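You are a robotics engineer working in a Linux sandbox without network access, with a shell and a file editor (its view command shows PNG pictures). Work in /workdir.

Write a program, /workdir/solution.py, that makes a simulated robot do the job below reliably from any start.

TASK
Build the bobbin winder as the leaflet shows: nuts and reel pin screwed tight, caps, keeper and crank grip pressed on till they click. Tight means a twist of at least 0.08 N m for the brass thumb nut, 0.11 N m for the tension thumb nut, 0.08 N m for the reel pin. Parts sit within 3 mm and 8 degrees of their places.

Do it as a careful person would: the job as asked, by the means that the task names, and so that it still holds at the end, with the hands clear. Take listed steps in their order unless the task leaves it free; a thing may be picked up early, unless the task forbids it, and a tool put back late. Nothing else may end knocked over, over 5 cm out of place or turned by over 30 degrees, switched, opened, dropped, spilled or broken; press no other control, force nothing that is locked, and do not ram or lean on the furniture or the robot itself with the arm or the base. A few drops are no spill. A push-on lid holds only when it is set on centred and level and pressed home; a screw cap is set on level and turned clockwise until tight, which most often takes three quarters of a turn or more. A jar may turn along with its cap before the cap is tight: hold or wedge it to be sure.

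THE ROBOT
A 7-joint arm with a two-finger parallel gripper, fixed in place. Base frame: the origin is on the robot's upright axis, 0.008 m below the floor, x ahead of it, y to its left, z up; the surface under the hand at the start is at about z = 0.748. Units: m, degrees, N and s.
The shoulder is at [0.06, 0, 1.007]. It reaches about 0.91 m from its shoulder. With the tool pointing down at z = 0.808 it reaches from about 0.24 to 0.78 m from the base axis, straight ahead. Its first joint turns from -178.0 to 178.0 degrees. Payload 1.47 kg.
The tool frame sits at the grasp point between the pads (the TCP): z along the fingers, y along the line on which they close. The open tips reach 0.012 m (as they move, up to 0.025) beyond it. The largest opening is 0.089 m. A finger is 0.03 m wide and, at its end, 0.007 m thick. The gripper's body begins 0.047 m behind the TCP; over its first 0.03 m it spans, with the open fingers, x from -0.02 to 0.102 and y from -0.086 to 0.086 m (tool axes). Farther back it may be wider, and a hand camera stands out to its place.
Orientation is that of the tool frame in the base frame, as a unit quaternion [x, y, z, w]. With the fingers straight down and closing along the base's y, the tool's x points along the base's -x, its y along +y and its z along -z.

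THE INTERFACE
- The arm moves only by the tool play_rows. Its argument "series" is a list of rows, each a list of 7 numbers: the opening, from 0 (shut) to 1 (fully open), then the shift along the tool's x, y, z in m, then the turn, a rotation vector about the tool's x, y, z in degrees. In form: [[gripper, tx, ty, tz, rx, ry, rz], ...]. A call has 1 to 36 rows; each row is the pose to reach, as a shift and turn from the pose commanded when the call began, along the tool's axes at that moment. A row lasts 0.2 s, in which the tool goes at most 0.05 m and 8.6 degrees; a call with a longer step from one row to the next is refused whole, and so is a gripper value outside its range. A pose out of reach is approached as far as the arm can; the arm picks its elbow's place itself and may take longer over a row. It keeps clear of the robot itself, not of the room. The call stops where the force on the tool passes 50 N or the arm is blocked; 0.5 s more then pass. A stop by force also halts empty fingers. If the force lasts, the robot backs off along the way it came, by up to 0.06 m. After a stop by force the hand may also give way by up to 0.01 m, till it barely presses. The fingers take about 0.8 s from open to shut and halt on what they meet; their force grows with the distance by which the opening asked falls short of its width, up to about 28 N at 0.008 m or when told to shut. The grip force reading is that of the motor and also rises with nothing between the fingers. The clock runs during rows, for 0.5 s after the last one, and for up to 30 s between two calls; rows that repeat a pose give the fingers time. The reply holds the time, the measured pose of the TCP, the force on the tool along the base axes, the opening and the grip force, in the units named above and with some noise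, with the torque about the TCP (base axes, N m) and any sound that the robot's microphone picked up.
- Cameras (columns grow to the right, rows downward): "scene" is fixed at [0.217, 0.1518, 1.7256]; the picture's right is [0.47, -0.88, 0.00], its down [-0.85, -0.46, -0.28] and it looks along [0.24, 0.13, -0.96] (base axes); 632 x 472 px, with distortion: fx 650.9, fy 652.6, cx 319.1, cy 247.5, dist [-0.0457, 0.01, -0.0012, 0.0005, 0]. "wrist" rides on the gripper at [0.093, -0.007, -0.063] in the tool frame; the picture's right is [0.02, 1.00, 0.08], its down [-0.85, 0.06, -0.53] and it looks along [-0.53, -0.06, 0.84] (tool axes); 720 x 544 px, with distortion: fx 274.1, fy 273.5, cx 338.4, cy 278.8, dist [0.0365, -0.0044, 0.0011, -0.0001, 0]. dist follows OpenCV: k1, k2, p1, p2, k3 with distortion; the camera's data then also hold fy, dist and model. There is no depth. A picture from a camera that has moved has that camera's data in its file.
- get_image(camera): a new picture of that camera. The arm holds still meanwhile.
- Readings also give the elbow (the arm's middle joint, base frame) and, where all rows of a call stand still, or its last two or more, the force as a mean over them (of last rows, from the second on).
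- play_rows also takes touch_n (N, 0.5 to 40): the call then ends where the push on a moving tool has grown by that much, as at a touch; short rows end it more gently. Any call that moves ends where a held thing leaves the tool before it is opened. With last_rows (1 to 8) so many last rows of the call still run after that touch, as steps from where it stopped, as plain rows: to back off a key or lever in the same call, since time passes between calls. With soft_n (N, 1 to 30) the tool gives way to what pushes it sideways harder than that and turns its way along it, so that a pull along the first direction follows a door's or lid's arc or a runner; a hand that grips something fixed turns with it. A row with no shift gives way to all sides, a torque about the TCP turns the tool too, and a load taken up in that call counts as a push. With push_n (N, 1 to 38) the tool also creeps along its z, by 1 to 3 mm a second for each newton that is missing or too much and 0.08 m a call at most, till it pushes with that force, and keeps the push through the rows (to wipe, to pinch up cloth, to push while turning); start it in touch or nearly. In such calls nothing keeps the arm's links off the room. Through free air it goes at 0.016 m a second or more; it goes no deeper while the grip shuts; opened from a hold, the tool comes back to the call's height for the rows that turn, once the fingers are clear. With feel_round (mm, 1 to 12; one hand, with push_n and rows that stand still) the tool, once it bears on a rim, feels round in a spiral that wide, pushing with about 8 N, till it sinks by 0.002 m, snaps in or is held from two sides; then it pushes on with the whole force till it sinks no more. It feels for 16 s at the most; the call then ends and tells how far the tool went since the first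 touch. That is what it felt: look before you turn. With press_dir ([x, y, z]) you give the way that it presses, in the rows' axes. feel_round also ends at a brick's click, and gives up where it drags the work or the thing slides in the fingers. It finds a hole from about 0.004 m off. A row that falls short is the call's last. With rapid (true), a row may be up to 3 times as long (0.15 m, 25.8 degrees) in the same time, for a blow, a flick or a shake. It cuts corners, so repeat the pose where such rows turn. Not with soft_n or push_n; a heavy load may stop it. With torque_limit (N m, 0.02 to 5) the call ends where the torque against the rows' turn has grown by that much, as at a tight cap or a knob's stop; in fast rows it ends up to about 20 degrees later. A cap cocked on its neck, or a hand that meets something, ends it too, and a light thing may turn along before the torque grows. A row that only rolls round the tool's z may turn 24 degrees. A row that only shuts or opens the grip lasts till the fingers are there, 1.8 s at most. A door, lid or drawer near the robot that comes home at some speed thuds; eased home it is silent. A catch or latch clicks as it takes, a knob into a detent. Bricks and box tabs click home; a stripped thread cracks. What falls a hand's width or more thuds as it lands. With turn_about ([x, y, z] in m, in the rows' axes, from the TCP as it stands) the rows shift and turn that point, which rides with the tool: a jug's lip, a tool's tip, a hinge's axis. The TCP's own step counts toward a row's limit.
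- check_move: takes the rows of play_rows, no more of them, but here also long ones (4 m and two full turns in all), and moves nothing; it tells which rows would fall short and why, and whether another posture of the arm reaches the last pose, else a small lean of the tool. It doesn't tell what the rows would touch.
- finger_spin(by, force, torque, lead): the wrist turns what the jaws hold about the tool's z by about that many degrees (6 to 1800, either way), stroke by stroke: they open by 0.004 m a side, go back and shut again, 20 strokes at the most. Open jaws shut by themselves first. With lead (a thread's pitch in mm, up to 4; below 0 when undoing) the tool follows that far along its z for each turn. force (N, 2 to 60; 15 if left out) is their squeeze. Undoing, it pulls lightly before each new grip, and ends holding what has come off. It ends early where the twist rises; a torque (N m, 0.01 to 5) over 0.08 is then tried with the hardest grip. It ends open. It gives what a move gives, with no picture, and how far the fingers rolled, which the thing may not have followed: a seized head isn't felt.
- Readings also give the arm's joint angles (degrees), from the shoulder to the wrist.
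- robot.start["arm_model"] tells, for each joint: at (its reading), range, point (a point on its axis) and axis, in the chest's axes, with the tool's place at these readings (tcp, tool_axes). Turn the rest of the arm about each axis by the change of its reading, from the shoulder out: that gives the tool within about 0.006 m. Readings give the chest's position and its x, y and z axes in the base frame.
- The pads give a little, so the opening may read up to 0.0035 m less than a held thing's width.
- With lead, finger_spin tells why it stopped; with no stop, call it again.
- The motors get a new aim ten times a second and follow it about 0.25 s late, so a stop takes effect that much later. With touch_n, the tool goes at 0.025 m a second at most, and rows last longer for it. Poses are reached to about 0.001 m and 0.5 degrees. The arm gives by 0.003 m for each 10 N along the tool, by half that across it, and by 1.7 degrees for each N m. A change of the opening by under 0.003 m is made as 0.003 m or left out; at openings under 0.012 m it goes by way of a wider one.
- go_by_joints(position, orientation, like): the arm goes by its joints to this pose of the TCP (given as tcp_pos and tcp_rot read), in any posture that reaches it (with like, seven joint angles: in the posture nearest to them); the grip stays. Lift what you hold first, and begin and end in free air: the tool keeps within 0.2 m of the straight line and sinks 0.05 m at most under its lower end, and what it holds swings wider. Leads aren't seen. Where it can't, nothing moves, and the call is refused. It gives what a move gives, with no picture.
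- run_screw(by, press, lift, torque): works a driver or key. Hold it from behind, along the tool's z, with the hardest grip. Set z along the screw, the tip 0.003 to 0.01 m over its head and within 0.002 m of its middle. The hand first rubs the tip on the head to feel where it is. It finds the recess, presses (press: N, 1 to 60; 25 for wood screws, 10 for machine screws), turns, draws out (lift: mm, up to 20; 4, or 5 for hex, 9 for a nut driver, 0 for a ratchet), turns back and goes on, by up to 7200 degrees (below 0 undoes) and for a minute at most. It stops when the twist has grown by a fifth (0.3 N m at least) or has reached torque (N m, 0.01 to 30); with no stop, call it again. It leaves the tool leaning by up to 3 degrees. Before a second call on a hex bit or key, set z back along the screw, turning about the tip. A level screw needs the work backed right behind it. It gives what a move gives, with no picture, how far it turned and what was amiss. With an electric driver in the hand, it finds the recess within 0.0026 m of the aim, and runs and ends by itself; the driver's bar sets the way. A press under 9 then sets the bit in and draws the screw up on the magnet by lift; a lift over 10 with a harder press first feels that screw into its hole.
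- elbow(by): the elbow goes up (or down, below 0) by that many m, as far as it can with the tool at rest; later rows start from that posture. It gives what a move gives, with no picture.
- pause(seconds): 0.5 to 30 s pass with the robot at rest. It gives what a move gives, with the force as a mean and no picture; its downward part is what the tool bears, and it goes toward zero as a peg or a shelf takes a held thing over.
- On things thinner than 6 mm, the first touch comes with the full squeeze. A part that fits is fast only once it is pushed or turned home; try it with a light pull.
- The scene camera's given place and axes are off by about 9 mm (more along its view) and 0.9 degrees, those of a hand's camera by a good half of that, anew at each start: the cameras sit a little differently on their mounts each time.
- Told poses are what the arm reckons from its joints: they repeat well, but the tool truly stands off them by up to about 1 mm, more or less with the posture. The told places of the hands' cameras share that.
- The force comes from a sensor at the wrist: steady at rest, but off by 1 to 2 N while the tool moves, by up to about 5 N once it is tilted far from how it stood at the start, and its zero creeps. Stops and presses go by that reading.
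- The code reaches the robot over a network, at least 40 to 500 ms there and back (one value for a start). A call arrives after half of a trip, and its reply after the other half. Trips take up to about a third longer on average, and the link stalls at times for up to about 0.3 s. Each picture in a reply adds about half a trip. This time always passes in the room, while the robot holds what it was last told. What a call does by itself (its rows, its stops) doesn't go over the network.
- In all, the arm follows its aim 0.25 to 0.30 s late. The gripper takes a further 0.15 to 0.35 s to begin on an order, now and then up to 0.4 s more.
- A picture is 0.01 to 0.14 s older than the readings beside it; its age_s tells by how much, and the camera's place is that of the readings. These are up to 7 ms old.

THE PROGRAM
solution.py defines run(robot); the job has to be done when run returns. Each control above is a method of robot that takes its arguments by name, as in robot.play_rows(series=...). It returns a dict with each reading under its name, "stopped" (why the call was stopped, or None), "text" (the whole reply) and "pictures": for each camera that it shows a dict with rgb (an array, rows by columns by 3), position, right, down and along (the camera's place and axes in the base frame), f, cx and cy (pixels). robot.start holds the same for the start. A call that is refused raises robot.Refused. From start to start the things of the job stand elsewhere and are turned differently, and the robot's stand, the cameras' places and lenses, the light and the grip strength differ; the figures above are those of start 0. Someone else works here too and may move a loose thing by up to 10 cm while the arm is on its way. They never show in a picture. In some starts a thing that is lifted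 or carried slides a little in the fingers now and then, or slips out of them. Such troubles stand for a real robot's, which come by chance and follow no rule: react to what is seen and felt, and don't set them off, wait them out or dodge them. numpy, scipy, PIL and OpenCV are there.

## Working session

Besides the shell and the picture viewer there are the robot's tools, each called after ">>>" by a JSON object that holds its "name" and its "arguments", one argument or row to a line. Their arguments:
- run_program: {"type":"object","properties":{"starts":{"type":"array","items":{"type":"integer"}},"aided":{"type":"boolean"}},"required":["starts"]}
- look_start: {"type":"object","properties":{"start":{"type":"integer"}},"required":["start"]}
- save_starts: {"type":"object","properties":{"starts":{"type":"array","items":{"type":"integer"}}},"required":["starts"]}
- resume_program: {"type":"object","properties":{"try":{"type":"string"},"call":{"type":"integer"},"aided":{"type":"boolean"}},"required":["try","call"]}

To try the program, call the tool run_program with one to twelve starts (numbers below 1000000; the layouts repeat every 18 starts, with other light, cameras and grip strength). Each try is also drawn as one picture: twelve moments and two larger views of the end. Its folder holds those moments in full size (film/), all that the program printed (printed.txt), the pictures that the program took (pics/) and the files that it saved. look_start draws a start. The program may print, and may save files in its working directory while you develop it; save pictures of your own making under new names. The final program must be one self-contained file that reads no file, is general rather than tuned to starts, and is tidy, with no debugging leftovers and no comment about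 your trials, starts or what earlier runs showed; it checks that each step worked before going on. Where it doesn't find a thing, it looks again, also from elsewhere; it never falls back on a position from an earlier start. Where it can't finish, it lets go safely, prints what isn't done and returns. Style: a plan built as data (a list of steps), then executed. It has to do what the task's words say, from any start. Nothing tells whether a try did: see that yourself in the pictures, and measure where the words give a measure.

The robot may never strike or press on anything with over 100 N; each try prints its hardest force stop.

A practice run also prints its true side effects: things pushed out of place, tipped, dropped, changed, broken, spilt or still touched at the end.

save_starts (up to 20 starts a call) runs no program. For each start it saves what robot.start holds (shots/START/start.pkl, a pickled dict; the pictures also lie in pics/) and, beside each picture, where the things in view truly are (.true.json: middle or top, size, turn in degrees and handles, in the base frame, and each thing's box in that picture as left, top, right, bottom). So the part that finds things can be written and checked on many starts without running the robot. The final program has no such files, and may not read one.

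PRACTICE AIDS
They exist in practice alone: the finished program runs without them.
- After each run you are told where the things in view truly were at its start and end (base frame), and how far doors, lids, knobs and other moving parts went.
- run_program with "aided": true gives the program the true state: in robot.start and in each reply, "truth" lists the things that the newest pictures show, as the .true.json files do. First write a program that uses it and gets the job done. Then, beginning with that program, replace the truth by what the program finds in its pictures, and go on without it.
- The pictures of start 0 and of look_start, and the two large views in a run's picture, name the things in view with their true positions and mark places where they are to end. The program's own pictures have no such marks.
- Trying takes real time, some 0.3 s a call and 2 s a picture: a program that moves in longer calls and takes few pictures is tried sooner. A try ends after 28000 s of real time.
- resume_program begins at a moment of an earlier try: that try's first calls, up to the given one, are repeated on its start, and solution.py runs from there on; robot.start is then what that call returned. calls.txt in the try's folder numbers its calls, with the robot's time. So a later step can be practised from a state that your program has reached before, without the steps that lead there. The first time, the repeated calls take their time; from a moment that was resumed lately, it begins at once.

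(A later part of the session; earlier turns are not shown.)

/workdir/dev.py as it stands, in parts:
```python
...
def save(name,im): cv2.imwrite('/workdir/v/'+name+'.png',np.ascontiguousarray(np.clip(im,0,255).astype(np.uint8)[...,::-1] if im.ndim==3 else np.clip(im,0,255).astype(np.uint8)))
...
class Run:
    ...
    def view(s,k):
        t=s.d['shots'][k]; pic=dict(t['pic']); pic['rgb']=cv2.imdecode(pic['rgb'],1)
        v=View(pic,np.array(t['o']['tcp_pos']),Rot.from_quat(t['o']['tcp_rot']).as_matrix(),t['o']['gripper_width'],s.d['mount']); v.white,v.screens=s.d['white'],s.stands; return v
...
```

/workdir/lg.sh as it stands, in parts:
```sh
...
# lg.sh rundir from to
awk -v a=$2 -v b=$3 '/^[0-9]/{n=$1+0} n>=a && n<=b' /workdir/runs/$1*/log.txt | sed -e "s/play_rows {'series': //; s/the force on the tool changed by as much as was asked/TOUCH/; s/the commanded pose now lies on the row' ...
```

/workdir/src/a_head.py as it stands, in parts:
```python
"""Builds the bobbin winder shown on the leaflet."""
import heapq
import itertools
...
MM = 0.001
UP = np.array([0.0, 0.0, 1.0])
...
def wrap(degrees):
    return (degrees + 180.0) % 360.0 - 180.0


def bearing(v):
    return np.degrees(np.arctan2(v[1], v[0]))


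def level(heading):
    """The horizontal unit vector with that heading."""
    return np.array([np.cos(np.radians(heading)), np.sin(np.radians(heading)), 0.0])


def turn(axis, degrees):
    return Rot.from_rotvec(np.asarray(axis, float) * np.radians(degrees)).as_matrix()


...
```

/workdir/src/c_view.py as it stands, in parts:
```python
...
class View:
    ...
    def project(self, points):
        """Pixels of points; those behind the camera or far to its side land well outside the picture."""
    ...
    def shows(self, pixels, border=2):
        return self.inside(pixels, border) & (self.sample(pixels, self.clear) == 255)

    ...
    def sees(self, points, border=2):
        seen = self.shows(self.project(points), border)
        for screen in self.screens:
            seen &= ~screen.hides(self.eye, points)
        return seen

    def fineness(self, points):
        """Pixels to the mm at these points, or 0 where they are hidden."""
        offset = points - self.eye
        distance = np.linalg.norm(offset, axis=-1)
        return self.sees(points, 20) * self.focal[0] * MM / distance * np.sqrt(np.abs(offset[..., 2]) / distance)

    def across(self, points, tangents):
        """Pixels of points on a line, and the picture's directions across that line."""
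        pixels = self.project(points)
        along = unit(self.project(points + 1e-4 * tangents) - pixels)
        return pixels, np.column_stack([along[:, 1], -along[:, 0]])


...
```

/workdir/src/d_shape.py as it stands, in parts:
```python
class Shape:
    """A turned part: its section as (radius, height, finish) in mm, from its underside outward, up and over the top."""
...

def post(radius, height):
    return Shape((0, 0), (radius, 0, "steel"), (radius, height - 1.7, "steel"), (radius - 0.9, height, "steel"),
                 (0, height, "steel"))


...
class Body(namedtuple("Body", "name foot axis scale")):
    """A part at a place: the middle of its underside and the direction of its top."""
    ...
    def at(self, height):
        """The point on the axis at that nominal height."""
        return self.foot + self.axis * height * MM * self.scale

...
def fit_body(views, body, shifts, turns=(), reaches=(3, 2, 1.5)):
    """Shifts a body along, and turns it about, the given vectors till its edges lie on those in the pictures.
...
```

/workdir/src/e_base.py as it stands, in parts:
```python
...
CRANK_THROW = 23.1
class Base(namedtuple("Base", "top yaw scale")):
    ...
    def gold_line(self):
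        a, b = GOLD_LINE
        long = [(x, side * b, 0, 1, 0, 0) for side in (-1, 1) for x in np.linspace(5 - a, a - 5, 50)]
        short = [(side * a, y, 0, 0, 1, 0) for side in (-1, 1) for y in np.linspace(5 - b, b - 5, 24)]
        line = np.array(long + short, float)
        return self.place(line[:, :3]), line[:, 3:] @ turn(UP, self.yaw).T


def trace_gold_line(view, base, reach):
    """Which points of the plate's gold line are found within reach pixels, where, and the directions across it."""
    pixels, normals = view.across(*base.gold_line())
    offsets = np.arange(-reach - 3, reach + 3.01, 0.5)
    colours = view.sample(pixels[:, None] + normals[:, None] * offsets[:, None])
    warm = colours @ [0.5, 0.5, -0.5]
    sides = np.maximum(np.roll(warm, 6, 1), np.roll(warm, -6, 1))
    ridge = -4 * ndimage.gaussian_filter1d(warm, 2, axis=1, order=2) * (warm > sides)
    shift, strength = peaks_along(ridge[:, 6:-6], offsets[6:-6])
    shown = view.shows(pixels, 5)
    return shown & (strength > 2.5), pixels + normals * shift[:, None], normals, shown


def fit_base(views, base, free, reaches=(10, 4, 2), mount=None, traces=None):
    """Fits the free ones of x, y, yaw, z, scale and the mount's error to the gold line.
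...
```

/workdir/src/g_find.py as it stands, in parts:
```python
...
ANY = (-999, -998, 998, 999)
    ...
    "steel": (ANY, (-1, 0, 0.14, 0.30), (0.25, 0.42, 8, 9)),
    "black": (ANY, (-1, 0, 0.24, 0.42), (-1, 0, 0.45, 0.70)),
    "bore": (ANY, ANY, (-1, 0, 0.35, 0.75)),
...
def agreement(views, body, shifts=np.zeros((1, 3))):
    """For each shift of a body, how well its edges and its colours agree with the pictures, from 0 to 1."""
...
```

View /workdir/v/a.png

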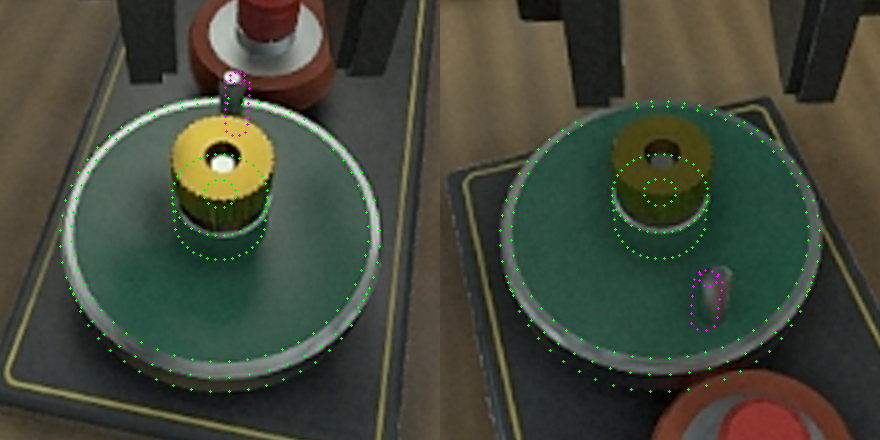

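```bash
cd /workdir && sed -i "s/| cut -c1-/| sed -e 's\/joints allow a turn.*\/\/' | cut -c1-/" lg.sh && cat lg.sh && ./lg.sh 017 163 182 200; echo ...; ./lg.sh 017 325 357 200
```

```text
#!/bin/bash
# lg.sh rundir from to
awk -v a=$2 -v b=$3 '/^[0-9]/{n=$1+0} n>=a && n<=b' /workdir/runs/$1*/log.txt | sed -e "s/play_rows {'series': //; s/the force on the tool changed by as much as was asked/TOUCH/; s/the commanded pose now lies on the row's line, as far along as the tool got//; s/, /,/g; s/\b0\.\([0-9]\)/.\1/g" | sed -e 's/joints allow a turn.*//' | cut -c1-${4:-330}
163 PIC 46
# inhand (np.float64(.4683691265780794),np.float64(-.0005362219243405256))
164 t310 (2,[.0,.0005,.0003,.0077,-.1096,.0634,.1196])} [.4019,.3609,.8269] F [-.1,-.4,.0] T [.07,-.02,.0] w .0167 27.9 
165 t312 (6,[.0,-.0002,-.0004,.0165,-.0762,.1729,.1196]),'touch_n': 5} [.402,.3612,.8204] F [-.2,-.1,.1] T [.02,.04,.0] w .0159 28.3 
# left 7.190868210230739
166 t315 (11,[.0,.0,-.0002,.0002,.153,-.0465,79.9998]),'torque_limit': .08} [.4019,.3616,.8203] F [.4,-1.1,-.1] T [.0,.04,.0] w .0159 27.7 
167 t316 (3,[.2444,.0,.0,.0,.0,.0,.0])} [.4019,.3615,.8202] F [.1,-.2,.0] T [.04,.01,-.01] w .0219 .0 mean force: [.24,-.18,-.09] 
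168 t320 (14,[.2444,.0002,-.0003,.0075,-.017,-.1291,-98.9234])} [.4027,.361,.8127] F [.2,.0,.0] T [.01,.03,-.01] w .0219 .0 
169 t322 (3,[.0,.0,.0,.0,.0,.0,.0])} [.4027,.3608,.8126] F [.1,-.8,.0] T [.01,.05,-.02] w .0165 27.7 mean force: [.17,-.34,.06] 
170 t324 (7,[.0,-.0004,.0004,.0001,-.1851,.1256,49.9995]),'torque_limit': .08} [.4023,.3605,.8124] F [-.3,-.5,.2] T [.03,.02,-.01] w .0165 28.2 
171 t326 (3,[.2444,.0,.0,.0,.0,.0,.0])} [.4023,.3605,.8124] F [.0,.0,-.1] T [.01,-.01,.0] w .0219 .1 mean force: [.02,-.15,.04] 
172 t328 (8,[.2444,-.0007,-.0001,-.0003,-.0309,-.2346,-50.0917])} [.4017,.3614,.8133] F [-.4,-.2,.1] T [.03,-.08,.0] w .0219 .1 
173 t330 (3,[.0,.0,.0,.0,.0,.0,.0])} [.4018,.361,.813] F [-.9,-2.3,.1] T [.02,-.03,-.01] w .0165 28.8 mean force: [-.72,-1.51,.08] 
174 t333 (7,[.0,-.0001,-.0003,.0001,-.0991,.0132,49.9999]),'torque_limit': .08} [.4019,.3612,.8129] F [-.4,-3.7,1.3] T [.03,-.08,.0] w .0165 28.3 
175 t335 (3,[.2444,.0,.0,.0,.0,.0,.0])} [.4017,.3626,.8129] F [-.1,-.1,.2] T [.02,-.02,.0] w .0213 .1 mean force: [-.11,-1.26,.18] 
176 t337 (8,[.2444,.0014,.0002,.0002,.2193,-.1483,-49.9951])} [.4021,.3603,.8122] F [-.1,-.1,.1] T [.02,-.02,.0] w .0213 .1 
177 t339 (3,[.0,.0,.0,.0,.0,.0,.0])} [.4022,.361,.8122] F [.5,2.2,.3] T [.08,-.05,.0] w .0167 27.8 mean force: [.33,1.51,.18] 
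178 t341 (7,[.0,-.0002,.0,.0001,.2115,.0727,49.9995]),'torque_limit': .08} [.4021,.3609,.8121] F [.1,.0,.4] T [.06,-.01,.0] w .0167 28.3 
179 t343 (3,[.2444,.0,.0,.0,.0,.0,.0])} [.4021,.3609,.8121] F [-.2,-.3,.3] T [.05,-.04,.0] w .0216 .0 mean force: [.01,-.11,.23] 
180 t345 (8,[.2444,-.0003,-.0001,-.0006,-.2193,.1483,-50.25])} [.4021,.3607,.8135] F [-.2,-.3,-.2] T [.05,-.03,-.01] w .0216 .0 
181 t347 (3,[.0,.0,.0,.0,.0,.0,.0])} [.4018,.3609,.8134] F [.2,.4,.1] T [.03,.02,-.01] w .0167 28.1 mean force: [-.1,.07,-.09] 
182 t349 (7,[.0,-.0002,-.0003,.0001,.0131,.0992,49.9999]),'torque_limit': .08} [.4019,.3611,.8133] F [-.2,.1,.3] T [.05,-.01,.0] w .0167 28.0 
...
325 t640 (3,[.0,.0,.0,.0,.0,.0,.0])} [.4013,.3611,.8127] F [-.3,-1.6,.5] T [-.07,.0,-.01] w .0159 28.3 mean force: [-.18,-.8,.51] 
326 t642 (7,[.0,.0,-.0007,.0001,-.112,-.0862,49.9998]),'torque_limit': .08} [.4017,.3614,.8126] F [-2.3,-4.3,1.4] T [-.01,-.04,.02] w .0157 27.6 
327 t644 (3,[.2444,.0,.0,.0,.0,.0,.0])} [.4016,.3614,.8125] F [-.1,.0,.0] T [.0,-.03,.0] w .0219 .1 mean force: [-.16,-.2,.06] 
328 t647 (8,[.2444,.0004,-.0004,-.0002,.3517,-.0463,-49.6786])} [.4029,.3619,.8131] F [-.3,.0,.5] T [-.01,-.06,.0] w .0219 .1 
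329 t648 (3,[.0,.0,.0,.0,.0,.0,.0])} [.4022,.3608,.8127] F [-1.2,-2.8,.9] T [.02,-.01,-.02] w .0159 28.1 mean force: [-.99,-2.2,.94] 
330 t651 (7,[.0,-.0003,.0,.0001,.2115,.073,49.9995]),'torque_limit': .08} [.402,.3605,.8125] F [-2.2,-5.1,2.2] T [-.01,-.07,.02] w .0157 27.9 
331 t653 (3,[.2444,.0,.0,.0,.0,.0,.0])} [.402,.3604,.8124] F [-.1,-.4,.7] T [.06,-.04,.0] w .0219 .0 mean force: [-.21,-.56,.5] 
332 t655 (8,[.2444,-.0007,-.0004,-.0003,-.2347,.0309,-50.6011])} [.4025,.3632,.8133] F [.0,-.1,.3] T [.0,-.01,.01] w .0219 .0 
333 t656 (1,[.2444,.0001,.002,.0006,-.2422,-.0837,.5225])} [.4018,.3604,.8126] F [.1,.0,.1] T [-.01,.0,.0] w .0219 .0 
334 t658 (3,[.0,.0,.0,.0,.0,.0,.0])} [.4018,.3606,.8126] F [.2,.3,-.1] T [.04,-.02,-.01] w .0165 27.6 mean force: [.29,.16,-.04] 
335 t660 (7,[.0,-.0005,-.0004,.0001,-.1851,.1256,49.9995]),'torque_limit': .08} [.4017,.3609,.8125] F [-.4,.2,.8] T [.04,-.05,.0] w .0159 27.9 
336 t662 (3,[.2444,.0,.0,.0,.0,.0,.0])} [.4017,.3609,.8124] F [-.3,-.3,.6] T [.05,-.06,.0] w .0219 .1 mean force: [-.29,-.18,.62] 
337 t664 (8,[.2444,-.0001,-.0005,-.0003,-.0155,-.1174,-50.2501])} [.402,.362,.8128] F [-.2,-.3,.0] T [.04,-.05,-.01] w .0219 .1 
338 t666 (3,[.0,.0,.0,.0,.0,.0,.0])} [.4019,.361,.8124] F [-1.0,-2.7,.3] T [-.03,-.01,-.02] w .0165 27.9 mean force: [-.7,-1.91,.34] 
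339 t668 (7,[.0,-.0001,-.0002,.0001,-.1247,-.1855,49.9995]),'torque_limit': .08} [.4019,.361,.8123] F [-.5,-3.0,.4] T [.0,-.03,.02] w .0165 27.5 
340 t670 (3,[.2444,.0,.0,.0,.0,.0,.0])} [.4021,.3618,.8126] F [.0,.0,.3] T [.0,-.01,.0] w .0213 .1 mean force: [-.15,-.87,.11] 
341 t672 (8,[.2444,.0005,.0002,-.0001,.3519,-.0463,-49.8367])} [.4018,.3617,.8124] F [-.2,-.3,.1] T [.05,-.04,.0] w .0213 .1 
342 t674 (3,[.0,.0,.0,.0,.0,.0,.0])} [.4019,.3611,.8123] F [-.9,-2.8,.5] T [.0,-.02,-.01] w .0167 28.0 mean force: [-.68,-1.7,.42] 
343 t677 (7,[.0,-.0001,-.0002,.0001,.3968,-.0521,49.9984]),'torque_limit': .08} [.4016,.3616,.8122] F [-.7,-2.2,.2] T [-.01,-.04,-.01] w .0165 28.0 
344 t678 (3,[.2444,.0,.0,.0,.0,.0,.0])} [.4018,.3615,.8129] F [-.1,-.1,.4] T [.02,-.03,.01] w .0213 .1 mean force: [-.47,-.73,.35] 
345 t681 (8,[.2444,.0004,-.0002,.0002,-.4231,.4139,-49.9947])} [.4018,.3613,.8122] F [-.3,-.3,.2] T [.04,-.06,.01] w .0213 .1 
346 t683 (3,[.0,.0,.0,.0,.0,.0,.0])} [.4021,.3609,.8122] F [-.7,-1.6,.4] T [-.06,-.03,-.01] w .0165 28.0 mean force: [-.44,-.96,.5] 
347 t684 (7,[.0,-.0003,-.0001,.0001,-.139,-.2841,49.999]),'torque_limit': .08} [.4017,.361,.8122] F [.0,-.8,.2] T [.02,-.02,-.07] w .0157 27.8 
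348 t685 (2,[.0,-.0,-.0,.0,-.0074,-.0042,3.0])} [.4017,.361,.8122] F [.5,-.4,.5] T [.0,-.01,.1] w .0157 27.7 
349 t686 (2,[.0,-.0,-.0,.0,-.0075,-.004,3.0])} [.4017,.361,.8122] F [-.1,-.7,.3] T [.08,-.04,.1] w .0157 28.0 
350 t688 (2,[.0,-.0,-.0,.0,-.0019,-.0057,3.0])} [.4017,.3609,.8122] F [.0,.1,.3] T [.01,.0,.11] w .0157 27.6 
351 t689 (2,[.0,-.0,-.0,.0,.0,.0,3.0])} [.4017,.3609,.8122] F [-.1,-.1,.3] T [.04,-.02,.15] w .0157 27.9 
352 t690 (2,[.0,-.0,-.0,.0,.0,.0,3.0])} [.4017,.3609,.8122] F [.7,-.2,.4] T [.02,.04,.14] w .0157 27.8 
353 t691 (2,[.0,-.0,-.0,.0,.0,.0,3.0])} [.4017,.3609,.8122] F [-.3,-.4,.3] T [.02,-.13,.15] w .0157 28.5 
354 t692 (2,[.0,-.0,-.0,.0,.0,.0,3.0])} [.4016,.361,.8122] F [-.2,.2,.5] T [.0,-.03,.23] w .0159 28.1 
# tight 2318.503233761572 .22 4
355 t694 (3,[.2669,.0,.0,.0,.0,.0,.0])} [.4016,.361,.8122] F [.0,.0,.5] T [.01,-.01,.0] w .024 .0 mean force: [-.1,-.05,.37] 
356 t695 (3,[.2669,-.0,-.0,-.0264,.0,.0,.0])} [.4019,.3611,.8385] F [-.1,.3,.5] T [-.04,-.03,.01] w .024 .2 
357 PIC 47
# onpost .72617579726582 .0
# STEP idler cap
```

```bash
cd /workdir && ./lg.sh 017 119 134 200;  ./lg.sh 017 366 386 200; head -c 600 runs/017_start12/calls.txt
```

```text
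119 PIC 37
120 t234 (5,[.7867,.0006,.0003,.0228,.0878,.0736,-.3009]),'touch_n': 5} [.4331,.4633,.778] F [-.2,-.2,.6] T [.05,-.04,.0] w .0705 .1 
121 t236 (3,[.7867,-.0006,-.0004,.0098,.1615,-.0141,.3448]),'touch_n': 5} [.4339,.4634,.7679] F [-.2,.0,.1] T [.02,-.02,.01] w .0705 .1 
122 t238 (3,[.0,.0,.0,.0,.0,.0,.0])} [.4337,.4635,.768] F [-.3,.1,.0] T [.02,-.06,.01] w .0597 27.4 mean force: [-.25,-.09,.12] 
123 t239 (3,[.0,.0002,-.0001,-.025,.0,.0,.0])} [.4335,.4634,.7933] F [.0,-.1,-.8] T [.04,-.01,.0] w .0597 28.0 
124 t242 (9,[.0,.1073,.0128,-.0352,-.0924,-.0036,-3.554])} [.4022,.3601,.8291] F [-.1,-.3,-.4] T [.06,-.02,.01] w .0597 28.1 
125 PIC 38
# inhand (np.float64(.6069353500413452),np.float64(.0009227909016488106))
126 t243 (2,[.0,-.0003,.0004,.0074,-.2477,.3295,.099])} [.4019,.3604,.8213] F [-.1,-.3,-.5] T [.06,-.01,.0] w .0597 27.1 
127 t245 (12,[.0,-.0002,-.0001,.0356,.3036,.0535,.2627]),'touch_n': 5} [.4022,.3603,.8076] F [-.4,-.5,.3] T [.04,-.02,.0] w .0597 28.3 
128 t247 (8,[.0,-.0002,.0003,.0219,.3036,.0535,.2627]),'touch_n': 7} [.4022,.3604,.8075] F [-.3,-.7,.3] T [.07,-.02,.01] w .0597 27.4 
129 t248 (8,[.0,-.0002,.0003,.0218,.2184,-.0226,.1006]),'touch_n': 7} [.4023,.3605,.8075] F [-.3,-.7,.6] T [.05,-.01,.0] w .0597 28.1 
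130 t249 (8,[.0,-.0,.0004,.0218,.2184,-.0226,.1006]),'touch_n': 7} [.4022,.3606,.8075] F [-.4,-.5,.7] T [.05,.0,.0] w .0597 27.7 
131 t251 (8,[.0,.0,.0003,.0218,.2184,-.0226,.1006]),'touch_n': 7} [.4019,.3604,.8075] F [-.6,-.9,.6] T [.08,-.01,.0] w .0597 27.2 
# left 18.959613750089254
132 t252 (3,[.7529,.0,.0,.0,.0,.0,.0])} [.4019,.3604,.8075] F [-.2,-.2,.0] T [.05,-.03,.0] w .0667 .0 mean force: [-.08,-.44,.09] 
133 t253 (2,[.7529,.0001,-.0001,-.0196,.0,.0,.0])} [.4018,.3608,.8273] F [-.1,-.2,-.5] T [.03,-.02,.0] w .0667 .1 
134 PIC 39
# onpost 1.1786302460725797 .0
# STEP idler wheel
366 PIC 49
# inhand (np.float64(.5118242985456531),np.float64(-9.133558602788359e-05))
367 t710 (2,[.0,.0035,.0003,.0079,-.2554,-.0352,-.0528])} [.4391,.3254,.8196] F [-.3,-.1,.7] T [.01,-.06,.0] w .0127 27.8 
368 t712 (6,[.0,-.0005,.0001,.0158,-.2554,-.0352,-.159]),'touch_n': 5} [.4392,.326,.8148] F [.1,.1,.5] T [.01,-.02,.01] w .0127 28.0 
369 t713 (1,[.0,-.0017,.0005,-.0056,.235,.261,-.0529])} [.4372,.326,.82] F [.0,-.3,.1] T [.03,-.01,.01] w .0127 28.0 
370 t714 (6,[.0,-.0004,-.0009,.0162,.0408,-.5259,-.2021]),'touch_n': 5} [.4375,.3269,.8149] F [-.1,.1,1.0] T [-.04,-.02,.01] w .0127 27.6 
371 t716 (2,[.0,.0032,-.0,-.0055,-.2554,-.0352,.3089])} [.4401,.3238,.8202] F [.1,-.2,.1] T [.02,-.01,.01] w .0127 27.6 
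372 t717 (6,[.0,-.0008,-.0005,.0164,.2349,.2609,-.1591]),'touch_n': 5} [.4399,.3256,.8148] F [-.1,-.1,.8] T [.0,.0,.01] w .0127 28.2 
373 t718 (2,[.0,-.004,.0007,-.0056,.235,.261,-.0529])} [.4357,.3271,.8204] F [-.4,.1,.3] T [-.02,-.08,.01] w .0127 28.3 
374 t720 (6,[.0,.0001,-.0011,.0166,-.2554,-.0352,-.0528]),'touch_n': 5} [.4361,.3275,.8085] F [-.5,.0,.6] T [.02,-.02,.01] w .0127 28.0 
# left 1.920070570285315
375 t722 (3,[.2268,.0,.0,.0,.0,.0,.0])} [.4362,.3276,.8085] F [-.3,.2,.4] T [-.04,-.06,.0] w .02 .1 mean force: [-.14,.14,.27] 
376 t723 (3,[.2268,.0002,-.0,-.0251,.0,.0,.0])} [.4364,.3277,.8333] F [.1,-.1,.1] T [.01,-.01,.01] w .02 .1 
377 t725 (3,[.0,.0,.0,.0,.0,.0,.0])} [.4364,.3276,.8333] F [-.2,-.2,.1] T [.02,-.04,.01] w .0 22.3 mean force: [.09,-.08,.07] 
378 t726 (3,[.0,.0035,-.0003,.0025,.0978,-.4017,-3.9434])} [.4396,.3249,.8307] F [-.2,-.3,.5] T [.05,-.05,.01] w .0 22.4 
379 t729 (7,[.0,-.0006,-.0,.0188,-.1077,.0392,.1219]),'touch_n': 4} [.4394,.3254,.8166] F [-.9,-.3,1.0] T [.03,-.12,.01] w .0 22.1 
380 t730 (3,[.0,-.0,.0,.004,.0,.0,.0])} [.4395,.3257,.8164] F [-3.3,-2.4,8.5] T [-.04,.02,.02] w .0 21.9 
381 t731 (3,[.0,-.0001,.0006,.004,.0,.0,.0])} [.4395,.3258,.8161] F [-4.5,-4.3,15.1] T [-.06,.04,.03] w .0 22.4 
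382 t733 (3,[.0,-.0,.0011,.004,.0,.0,.0])} [.4395,.3259,.8159] F [-4.8,-3.8,19.2] T [-.04,.06,.03] w .0 22.2 
383 t734 (3,[.0,-.0001,.0011,.004,.0,.0,.0])} [.4395,.3257,.815] F [-5.0,-3.6,24.2] T [-.06,.15,.03] w .0 21.6 
# pressed [.36 .36 .13] [-5.  -3.6 24.2]
384 t735 (2,[.0,-.0,-.0003,-.0179,.0,.0,.0])} [.437,.3237,.8185] F [.0,-.1,.2] T [.01,-.01,.0] w .0 22.6 
385 t736 (2,[.0,.0,-.0,-.0144,.0,.0,.0])} [.437,.3237,.8335] F [-.1,-.2,.1] T [.01,-.03,.01] w .0 22.3 
386 t738 (3,[.2605,.0,.0,.0,.0,.0,.0])} [.4372,.3237,.8333] F [-.1,.1,.3] T [-.02,-.02,.0] w .0227 .0 mean force: [-.24,-.14,.28] 
1 2.5 s go_by_joints
2 2.7 s get_image
3 5.4 s go_by_joints
4 5.6 s get_image
5 7.7 s go_by_joints
6 7.9 s get_image
7 10.8 s go_by_joints
8 11.0 s get_image
9 14.2 s go_by_joints
10 14.4 s get_image
11 16.1 s go_by_joints
12 16.3 s get_image
13 18.5 s go_by_joints
14 18.7 s get_image
15 22.9 s play_rows
16 25.9 s play_rows
17 27.9 s play_rows
18 30.3 s play_rows
19 32.4 s play_rows
20 35.9 s play_rows
21 36.0 s get_image
22 38.8 s play_rows
23 38.9 s get_image
24 41.8 s play_rows
25 42.0 s get_image
26 50.1 s play_rows
27 50.2 s get_image
28 56.8 s play_rows
29 57.0 s get_image
30 59.5 s play
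```

```bash
cd /workdir && sed -n 45,80p src/e_base.py; cat > t15.py <<'E'
from dev import *
r=Run(17)
b=r.base
ims=[]
for k in range(24,r.n):
    v=r.view(k); n,_,ag=fit_base([v],b,3,(6,3,2))
    print(k,r.d['shots'][k]['n'],((n.top-b.top)@turn(UP,b.yaw))*1e3,'%.2f'%(n.yaw-b.yaw),ag)
v=r.view(49); im=v.rgb.copy()
found,pix,nrm=trace_gold_line(v,b,6)[:3]
for p in v.project(b.gold_line()[0]):
    cv2.circle(im,(int(p[0]),int(p[1])),1,(255,0,0),-1)
for p in pix: cv2.circle(im,(int(p[0]),int(p[1])),1,(0,255,0),-1)
save('a',im)
E
python3 t15.py
```

```text
    shown = view.shows(pixels, 5)
    return shown & (strength > 2.5), pixels + normals * shift[:, None], normals, shown


def fit_base(views, base, free, reaches=(10, 4, 2), mount=None, traces=None):
    """Fits the free ones of x, y, yaw, z, scale and the mount's error to the gold line.

    Gives the base, the mount's error, and for each view how many points of the line agree."""
    state = np.r_[base.top[:2], base.yaw, base.top[2], base.scale, np.zeros(6) if mount is None else mount]
    steps = np.array([MM, MM, 0.5, MM, 0.01, MM, MM, MM, 0.005, 0.005, 0.005])[:free]

    def misses(change, traces):
        x = state + np.r_[change * steps, np.zeros(11 - free)]
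        points = Base(x[[0, 1, 3]], x[2], x[4]).gold_line()[0]
        for view in views if free > 5 else ():
            view.correct(x[5:])
        return [((view.project(points) - at) * normals).sum(1)[found]
                for view, (found, at, normals, _) in zip(views, traces)]

    agreeing = np.zeros(len(views))
    for reach in reaches:
        traces = traces or [trace_gold_line(view, base, reach) for view in views]
        change = least_squares(lambda c: np.concatenate(misses(c, traces) + [0.02 * c]), np.zeros(free),
                               loss="cauchy", f_scale=reach / 6, max_nfev=15).x
        agreeing = np.array([(np.abs(miss) < 1.0).sum() for miss in misses(change, traces)])
        state[:free] += change * steps
        base, traces = Base(state[[0, 1, 3]], state[2], state[4]), None
    return base, state[5:], agreeing


def spot_base(view, middle, half_sizes, yaws, scales):
    """Searches a picture for the dark plate with its gold line, at the height of middle; None if it isn't there."""
    chart = Chart(middle, 0.0, half_sizes, 1.25 * MM)
    colours, shown = view.from_above(chart.points)
    warm = (colours @ [0.5, 0.5, -0.5]).astype(np.float32)
    ridge = cv2.morphologyEx(warm, cv2.MORPH_TOPHAT, np.ones((5, 5))) / (cv2.blur(warm, (7, 7)) + 10)
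24 61 [0.01 0.09 0.  ] -0.10 [91]
25 66 [0.06 0.18 0.  ] -0.09 [90]
26 69 [-0.66  0.19  0.  ] -0.06 [49]
27 75 [0.01 0.1  0.  ] -0.07 [111]
28 82 [0.14 0.11 0.  ] -0.08 [82]
29 85 [0. 0. 0.] 0.00 [0]
30 91 [-0.1  -0.16  0.  ] -0.08 [96]
31 96 [-0.25 -0.11  0.  ] -0.08 [88]
32 99 [ 0.42 -0.32  0.  ] 0.00 [91]
33 105 [-0.02 -0.39  0.  ] -0.08 [97]
34 110 [ 0.11 -0.05  0.  ] -0.08 [92]
35 113 [-0.31 -0.04  0.  ] -0.09 [84]
36 116 [-0.05  0.58  0.  ] 0.00 [52]
37 119 [0.21 0.5  0.  ] -0.05 [45]
38 125 [-0.02 -0.27  0.  ] -0.10 [94]
39 134 [ 0.08 -0.12  0.  ] -0.12 [93]
40 137 [-0.33 -0.43  0.  ] -0.11 [17]
41 143 [-0.14 -0.23  0.  ] -0.07 [97]
42 148 [-0.06  0.06  0.  ] -0.06 [94]
43 151 [-0.11 -0.1   0.  ] -0.06 [101]
44 154 [0.   0.06 0.  ] -0.09 [79]
45 157 [0. 0. 0.] 0.00 [0]
46 163 [-0.12  0.19  0.  ] -0.11 [81]
47 357 [0.36 0.06 0.  ] -0.06 [80]
48 360 [ 0.09 -0.34  0.  ] -0.08 [86]
49 366 [4.8  0.13 0.  ] -0.04 [90]
50 387 [0.12 0.18 0.  ] -0.03 [102]
51 390 [ 0.21 -0.35  0.  ] -0.04 [87]
52 393 [0.39 0.24 0.  ] -0.04 [78]
53 397 [ 0.08 -0.28  0.  ] -0.03 [86]
54 400 [-0.11  0.02  0.  ] -0.04 [80]
55 404 [ 0.  -0.2  0. ] -0.03 [86]
56 407 [0.36 0.09 0.  ] -0.07 [79]
57 411 [ 0.01 -0.25  0.  ] -0.07 [87]
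58 414 [-0.06  0.05  0.  ] -0.04 [78]
```

View /workdir/v/a.png

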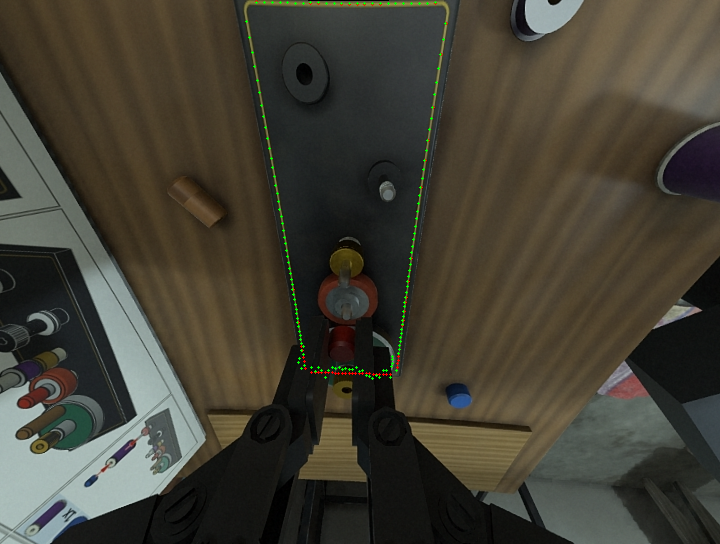

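```bash
cd /workdir && python3 - <<'E'
import re
def sub(f,a,b,n=1):
    s=open(f).read(); assert s.count(a)>=1,(f,a); open(f,'w').write(s.replace(a,b) if n==0 else s.replace(a,b,n))
sub('src/a_head.py','import heapq','import copy\nimport heapq')
sub('src/c_view.py','''    def fineness(self, points):''','''    def past(self, bodies):
        """This view, with what these bodies hide left out."""
        view = copy.copy(self)
        view.screens = self.screens + bodies
        return view

    def fineness(self, points):''')
sub('src/d_shape.py','''def post(radius, height):
    return Shape((0, 0), (radius, 0, "steel"), (radius, height - 1.7, "steel"), (radius - 0.9, height, "steel"),
                 (0, height, "steel"))''','''def post(radius, height):
    return Shape((0, 0), (radius, 0, "grey"), (radius, height - 1.7, "grey"), (radius - 0.9, height, "grey"), (0, height, "grey"))''')
sub('src/g_find.py','''    "black": (ANY''','''    "grey": (ANY, (-1, 0, 0.20, 0.45), ANY),
    "black": (ANY''')
sub('src/e_base.py','''    pixels, normals = view.across(*base.gold_line())
''','''    points, tangents = base.gold_line()
    pixels, normals = view.across(points, tangents)
''')
sub('src/e_base.py','''    shown = view.shows(pixels, 5)
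    return shown & (strength > 2.5), pixels''','''    shown = view.sees(points, 5)
    return ndimage.binary_opening(shown & (strength > 2.5), np.ones(3)), pixels''')
sub('src/e_base.py','''    agreeing = np.zeros(len(views))
''','''    agreeing, inertia = np.zeros(len(views)), 0.02 if free > 3 else 0.5
''')
sub('src/e_base.py','[0.02 * c]','[inertia * c]')
E
cat > ed.py <<'E'
def sub(f,a,b):
    f='/workdir/'+f; s=open(f).read(); assert s.count(a)==1,(f,s.count(a),a); open(f,'w').write(s.replace(a,b))
E
cat > t15.py <<'E'
from dev import *
r=Run(17)
b=r.base
for k in (27,30,31,34,35,38,39,41,42,46,47,49,50):
    v=r.view(k).past(r.fitted); n,_,ag=fit_base([v],b,3,(6,3,2))
    print(k,r.d['shots'][k]['n'],((n.top-b.top)@turn(UP,b.yaw))*1e3,'%.2f'%(n.yaw-b.yaw),ag)
wheel=[b for b in r.fitted if b.name=='hand wheel'][0]
for ks in ((43,44),(51,52),(51,),(52,),(39,),(47,)):
    views=[r.view(k).past([x for x in r.fitted if x.name in('hand wheel','brass thumb nut' if k>45 else '')]) for k in ks]
    pin = Body("crank pin", wheel.at(10), UP, wheel.scale)
    throws = CRANK_THROW * MM * wheel.scale * np.array([level(angle) for angle in range(0, 360, 2)])
    sc=agreement(views,pin,throws); k=sc.argmax(); o=np.abs(wrap(np.arange(0,360,2)-2*k))>15
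    p=pin._replace(foot=pin.foot+throws[k])
    print(ks,wrap(2*k),sc.max(),sc[o].max(),bearing(fit_body(views, p, [level(2*k + 90) * MM]).foot - wheel.foot))
E
python3 t15.py; sed -n 80,115p src/e_base.py
```

```text
27 75 [0.01 0.1  0.  ] -0.07 [109]
30 91 [-0.1  -0.16  0.  ] -0.08 [93]
31 96 [-0.25 -0.11  0.  ] -0.08 [88]
34 110 [ 0.11 -0.05  0.  ] -0.08 [91]
35 113 [-0.31 -0.11  0.  ] -0.05 [63]
38 125 [-0.03 -0.27  0.  ] -0.10 [90]
39 134 [ 0.07 -0.12  0.  ] -0.12 [89]
41 143 [-0.14 -0.23  0.  ] -0.07 [95]
42 148 [-0.06  0.06  0.  ] -0.06 [94]
46 163 [-0.    0.19  0.  ] -0.11 [78]
47 357 [0.29 0.06 0.  ] -0.06 [74]
49 366 [0.   0.13 0.  ] -0.04 [90]
50 387 [0.12 0.18 0.  ] -0.03 [102]
(43, 44) -40.0 0.4093152695319806 0.05427584200368693 -40.584293832230536
(51, 52) 0.0 0.0 0.0 0.22797186966198146
(51,) 0.0 0.0 0.0 0.2567958951003635
(52,) 0.0 0.0 0.0 -0.015026168520606517
(39,) -40.0 0.5533454840998354 0.04862037452338029 -40.78612522864381
(47,) 0.0 0.0 0.0 0.05872592478275427
    warm = (colours @ [0.5, 0.5, -0.5]).astype(np.float32)
    ridge = cv2.morphologyEx(warm, cv2.MORPH_TOPHAT, np.ones((5, 5))) / (cv2.blur(warm, (7, 7)) + 10)
    ridge = cv2.dilate(np.clip(ridge, 0, 0.4) * shown, np.ones((3, 3)))[::3, ::3]
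    grey = cv2.blur(colours, (5, 5))[::3, ::3]
    dull = (np.clip(1.5 - np.ptp(grey, axis=2) / 16, 0, 1) * (grey.max(2) < 130) * shown[::3, ::3]).astype(np.float32)
    offsets = np.moveaxis(np.indices((71, 71)) - 35.0, 0, -1) * 3.75
    found = []
    for yaw, scale in itertools.product(yaws, scales):
        outside = (np.abs(offsets @ turn(UP, yaw)[:2, :2]) - scale * np.array(GOLD_LINE)).max(-1)
        line, face = np.clip(1 - np.abs(outside) / 4, 0, 1), 1.0 * (outside < -7)
        score = cv2.filter2D(ridge, -1, line / line.sum() - face / face.sum(), borderType=cv2.BORDER_CONSTANT)
        score += 0.1 * cv2.filter2D(dull, -1, face / face.sum(), borderType=cv2.BORDER_CONSTANT)
        best = np.unravel_index(score.argmax(), score.shape)
        found.append((score.max(), Base(chart.point(3 * np.array(best)), float(yaw), scale)))
    for _, base in sorted(found, key=lambda f: -f[0])[:3]:
        base, _, agreeing = fit_base([view], base, 4, (8, 4, 2))
        if agreeing[0] > 95:
            return base
    return None


def calibrate(views, base):
    """Finds the base and the camera mount's error from views of the base taken with the hand turned many ways."""
    sightings = [(view, spot_base(view, base.top, (0.17, 0.17), base.yaw + np.array([-2.5, 0, 2.5]),
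                                  np.arange(0.82, 1.2, 0.04))) for view in views]
    sightings = [(view, seen) for view, seen in sightings if seen]
    if len(sightings) < 3:
        return base, np.zeros(6), np.zeros(len(views))
    traces = [trace_gold_line(view, seen, 3) for view, seen in sightings]
    base, mount, _ = fit_base([view for view, _ in sightings], base, 11, (30, 4), traces=traces)
    for view in views:
        view.correct(mount)
    return fit_base(views, base, 11, (6, 2), mount)
```

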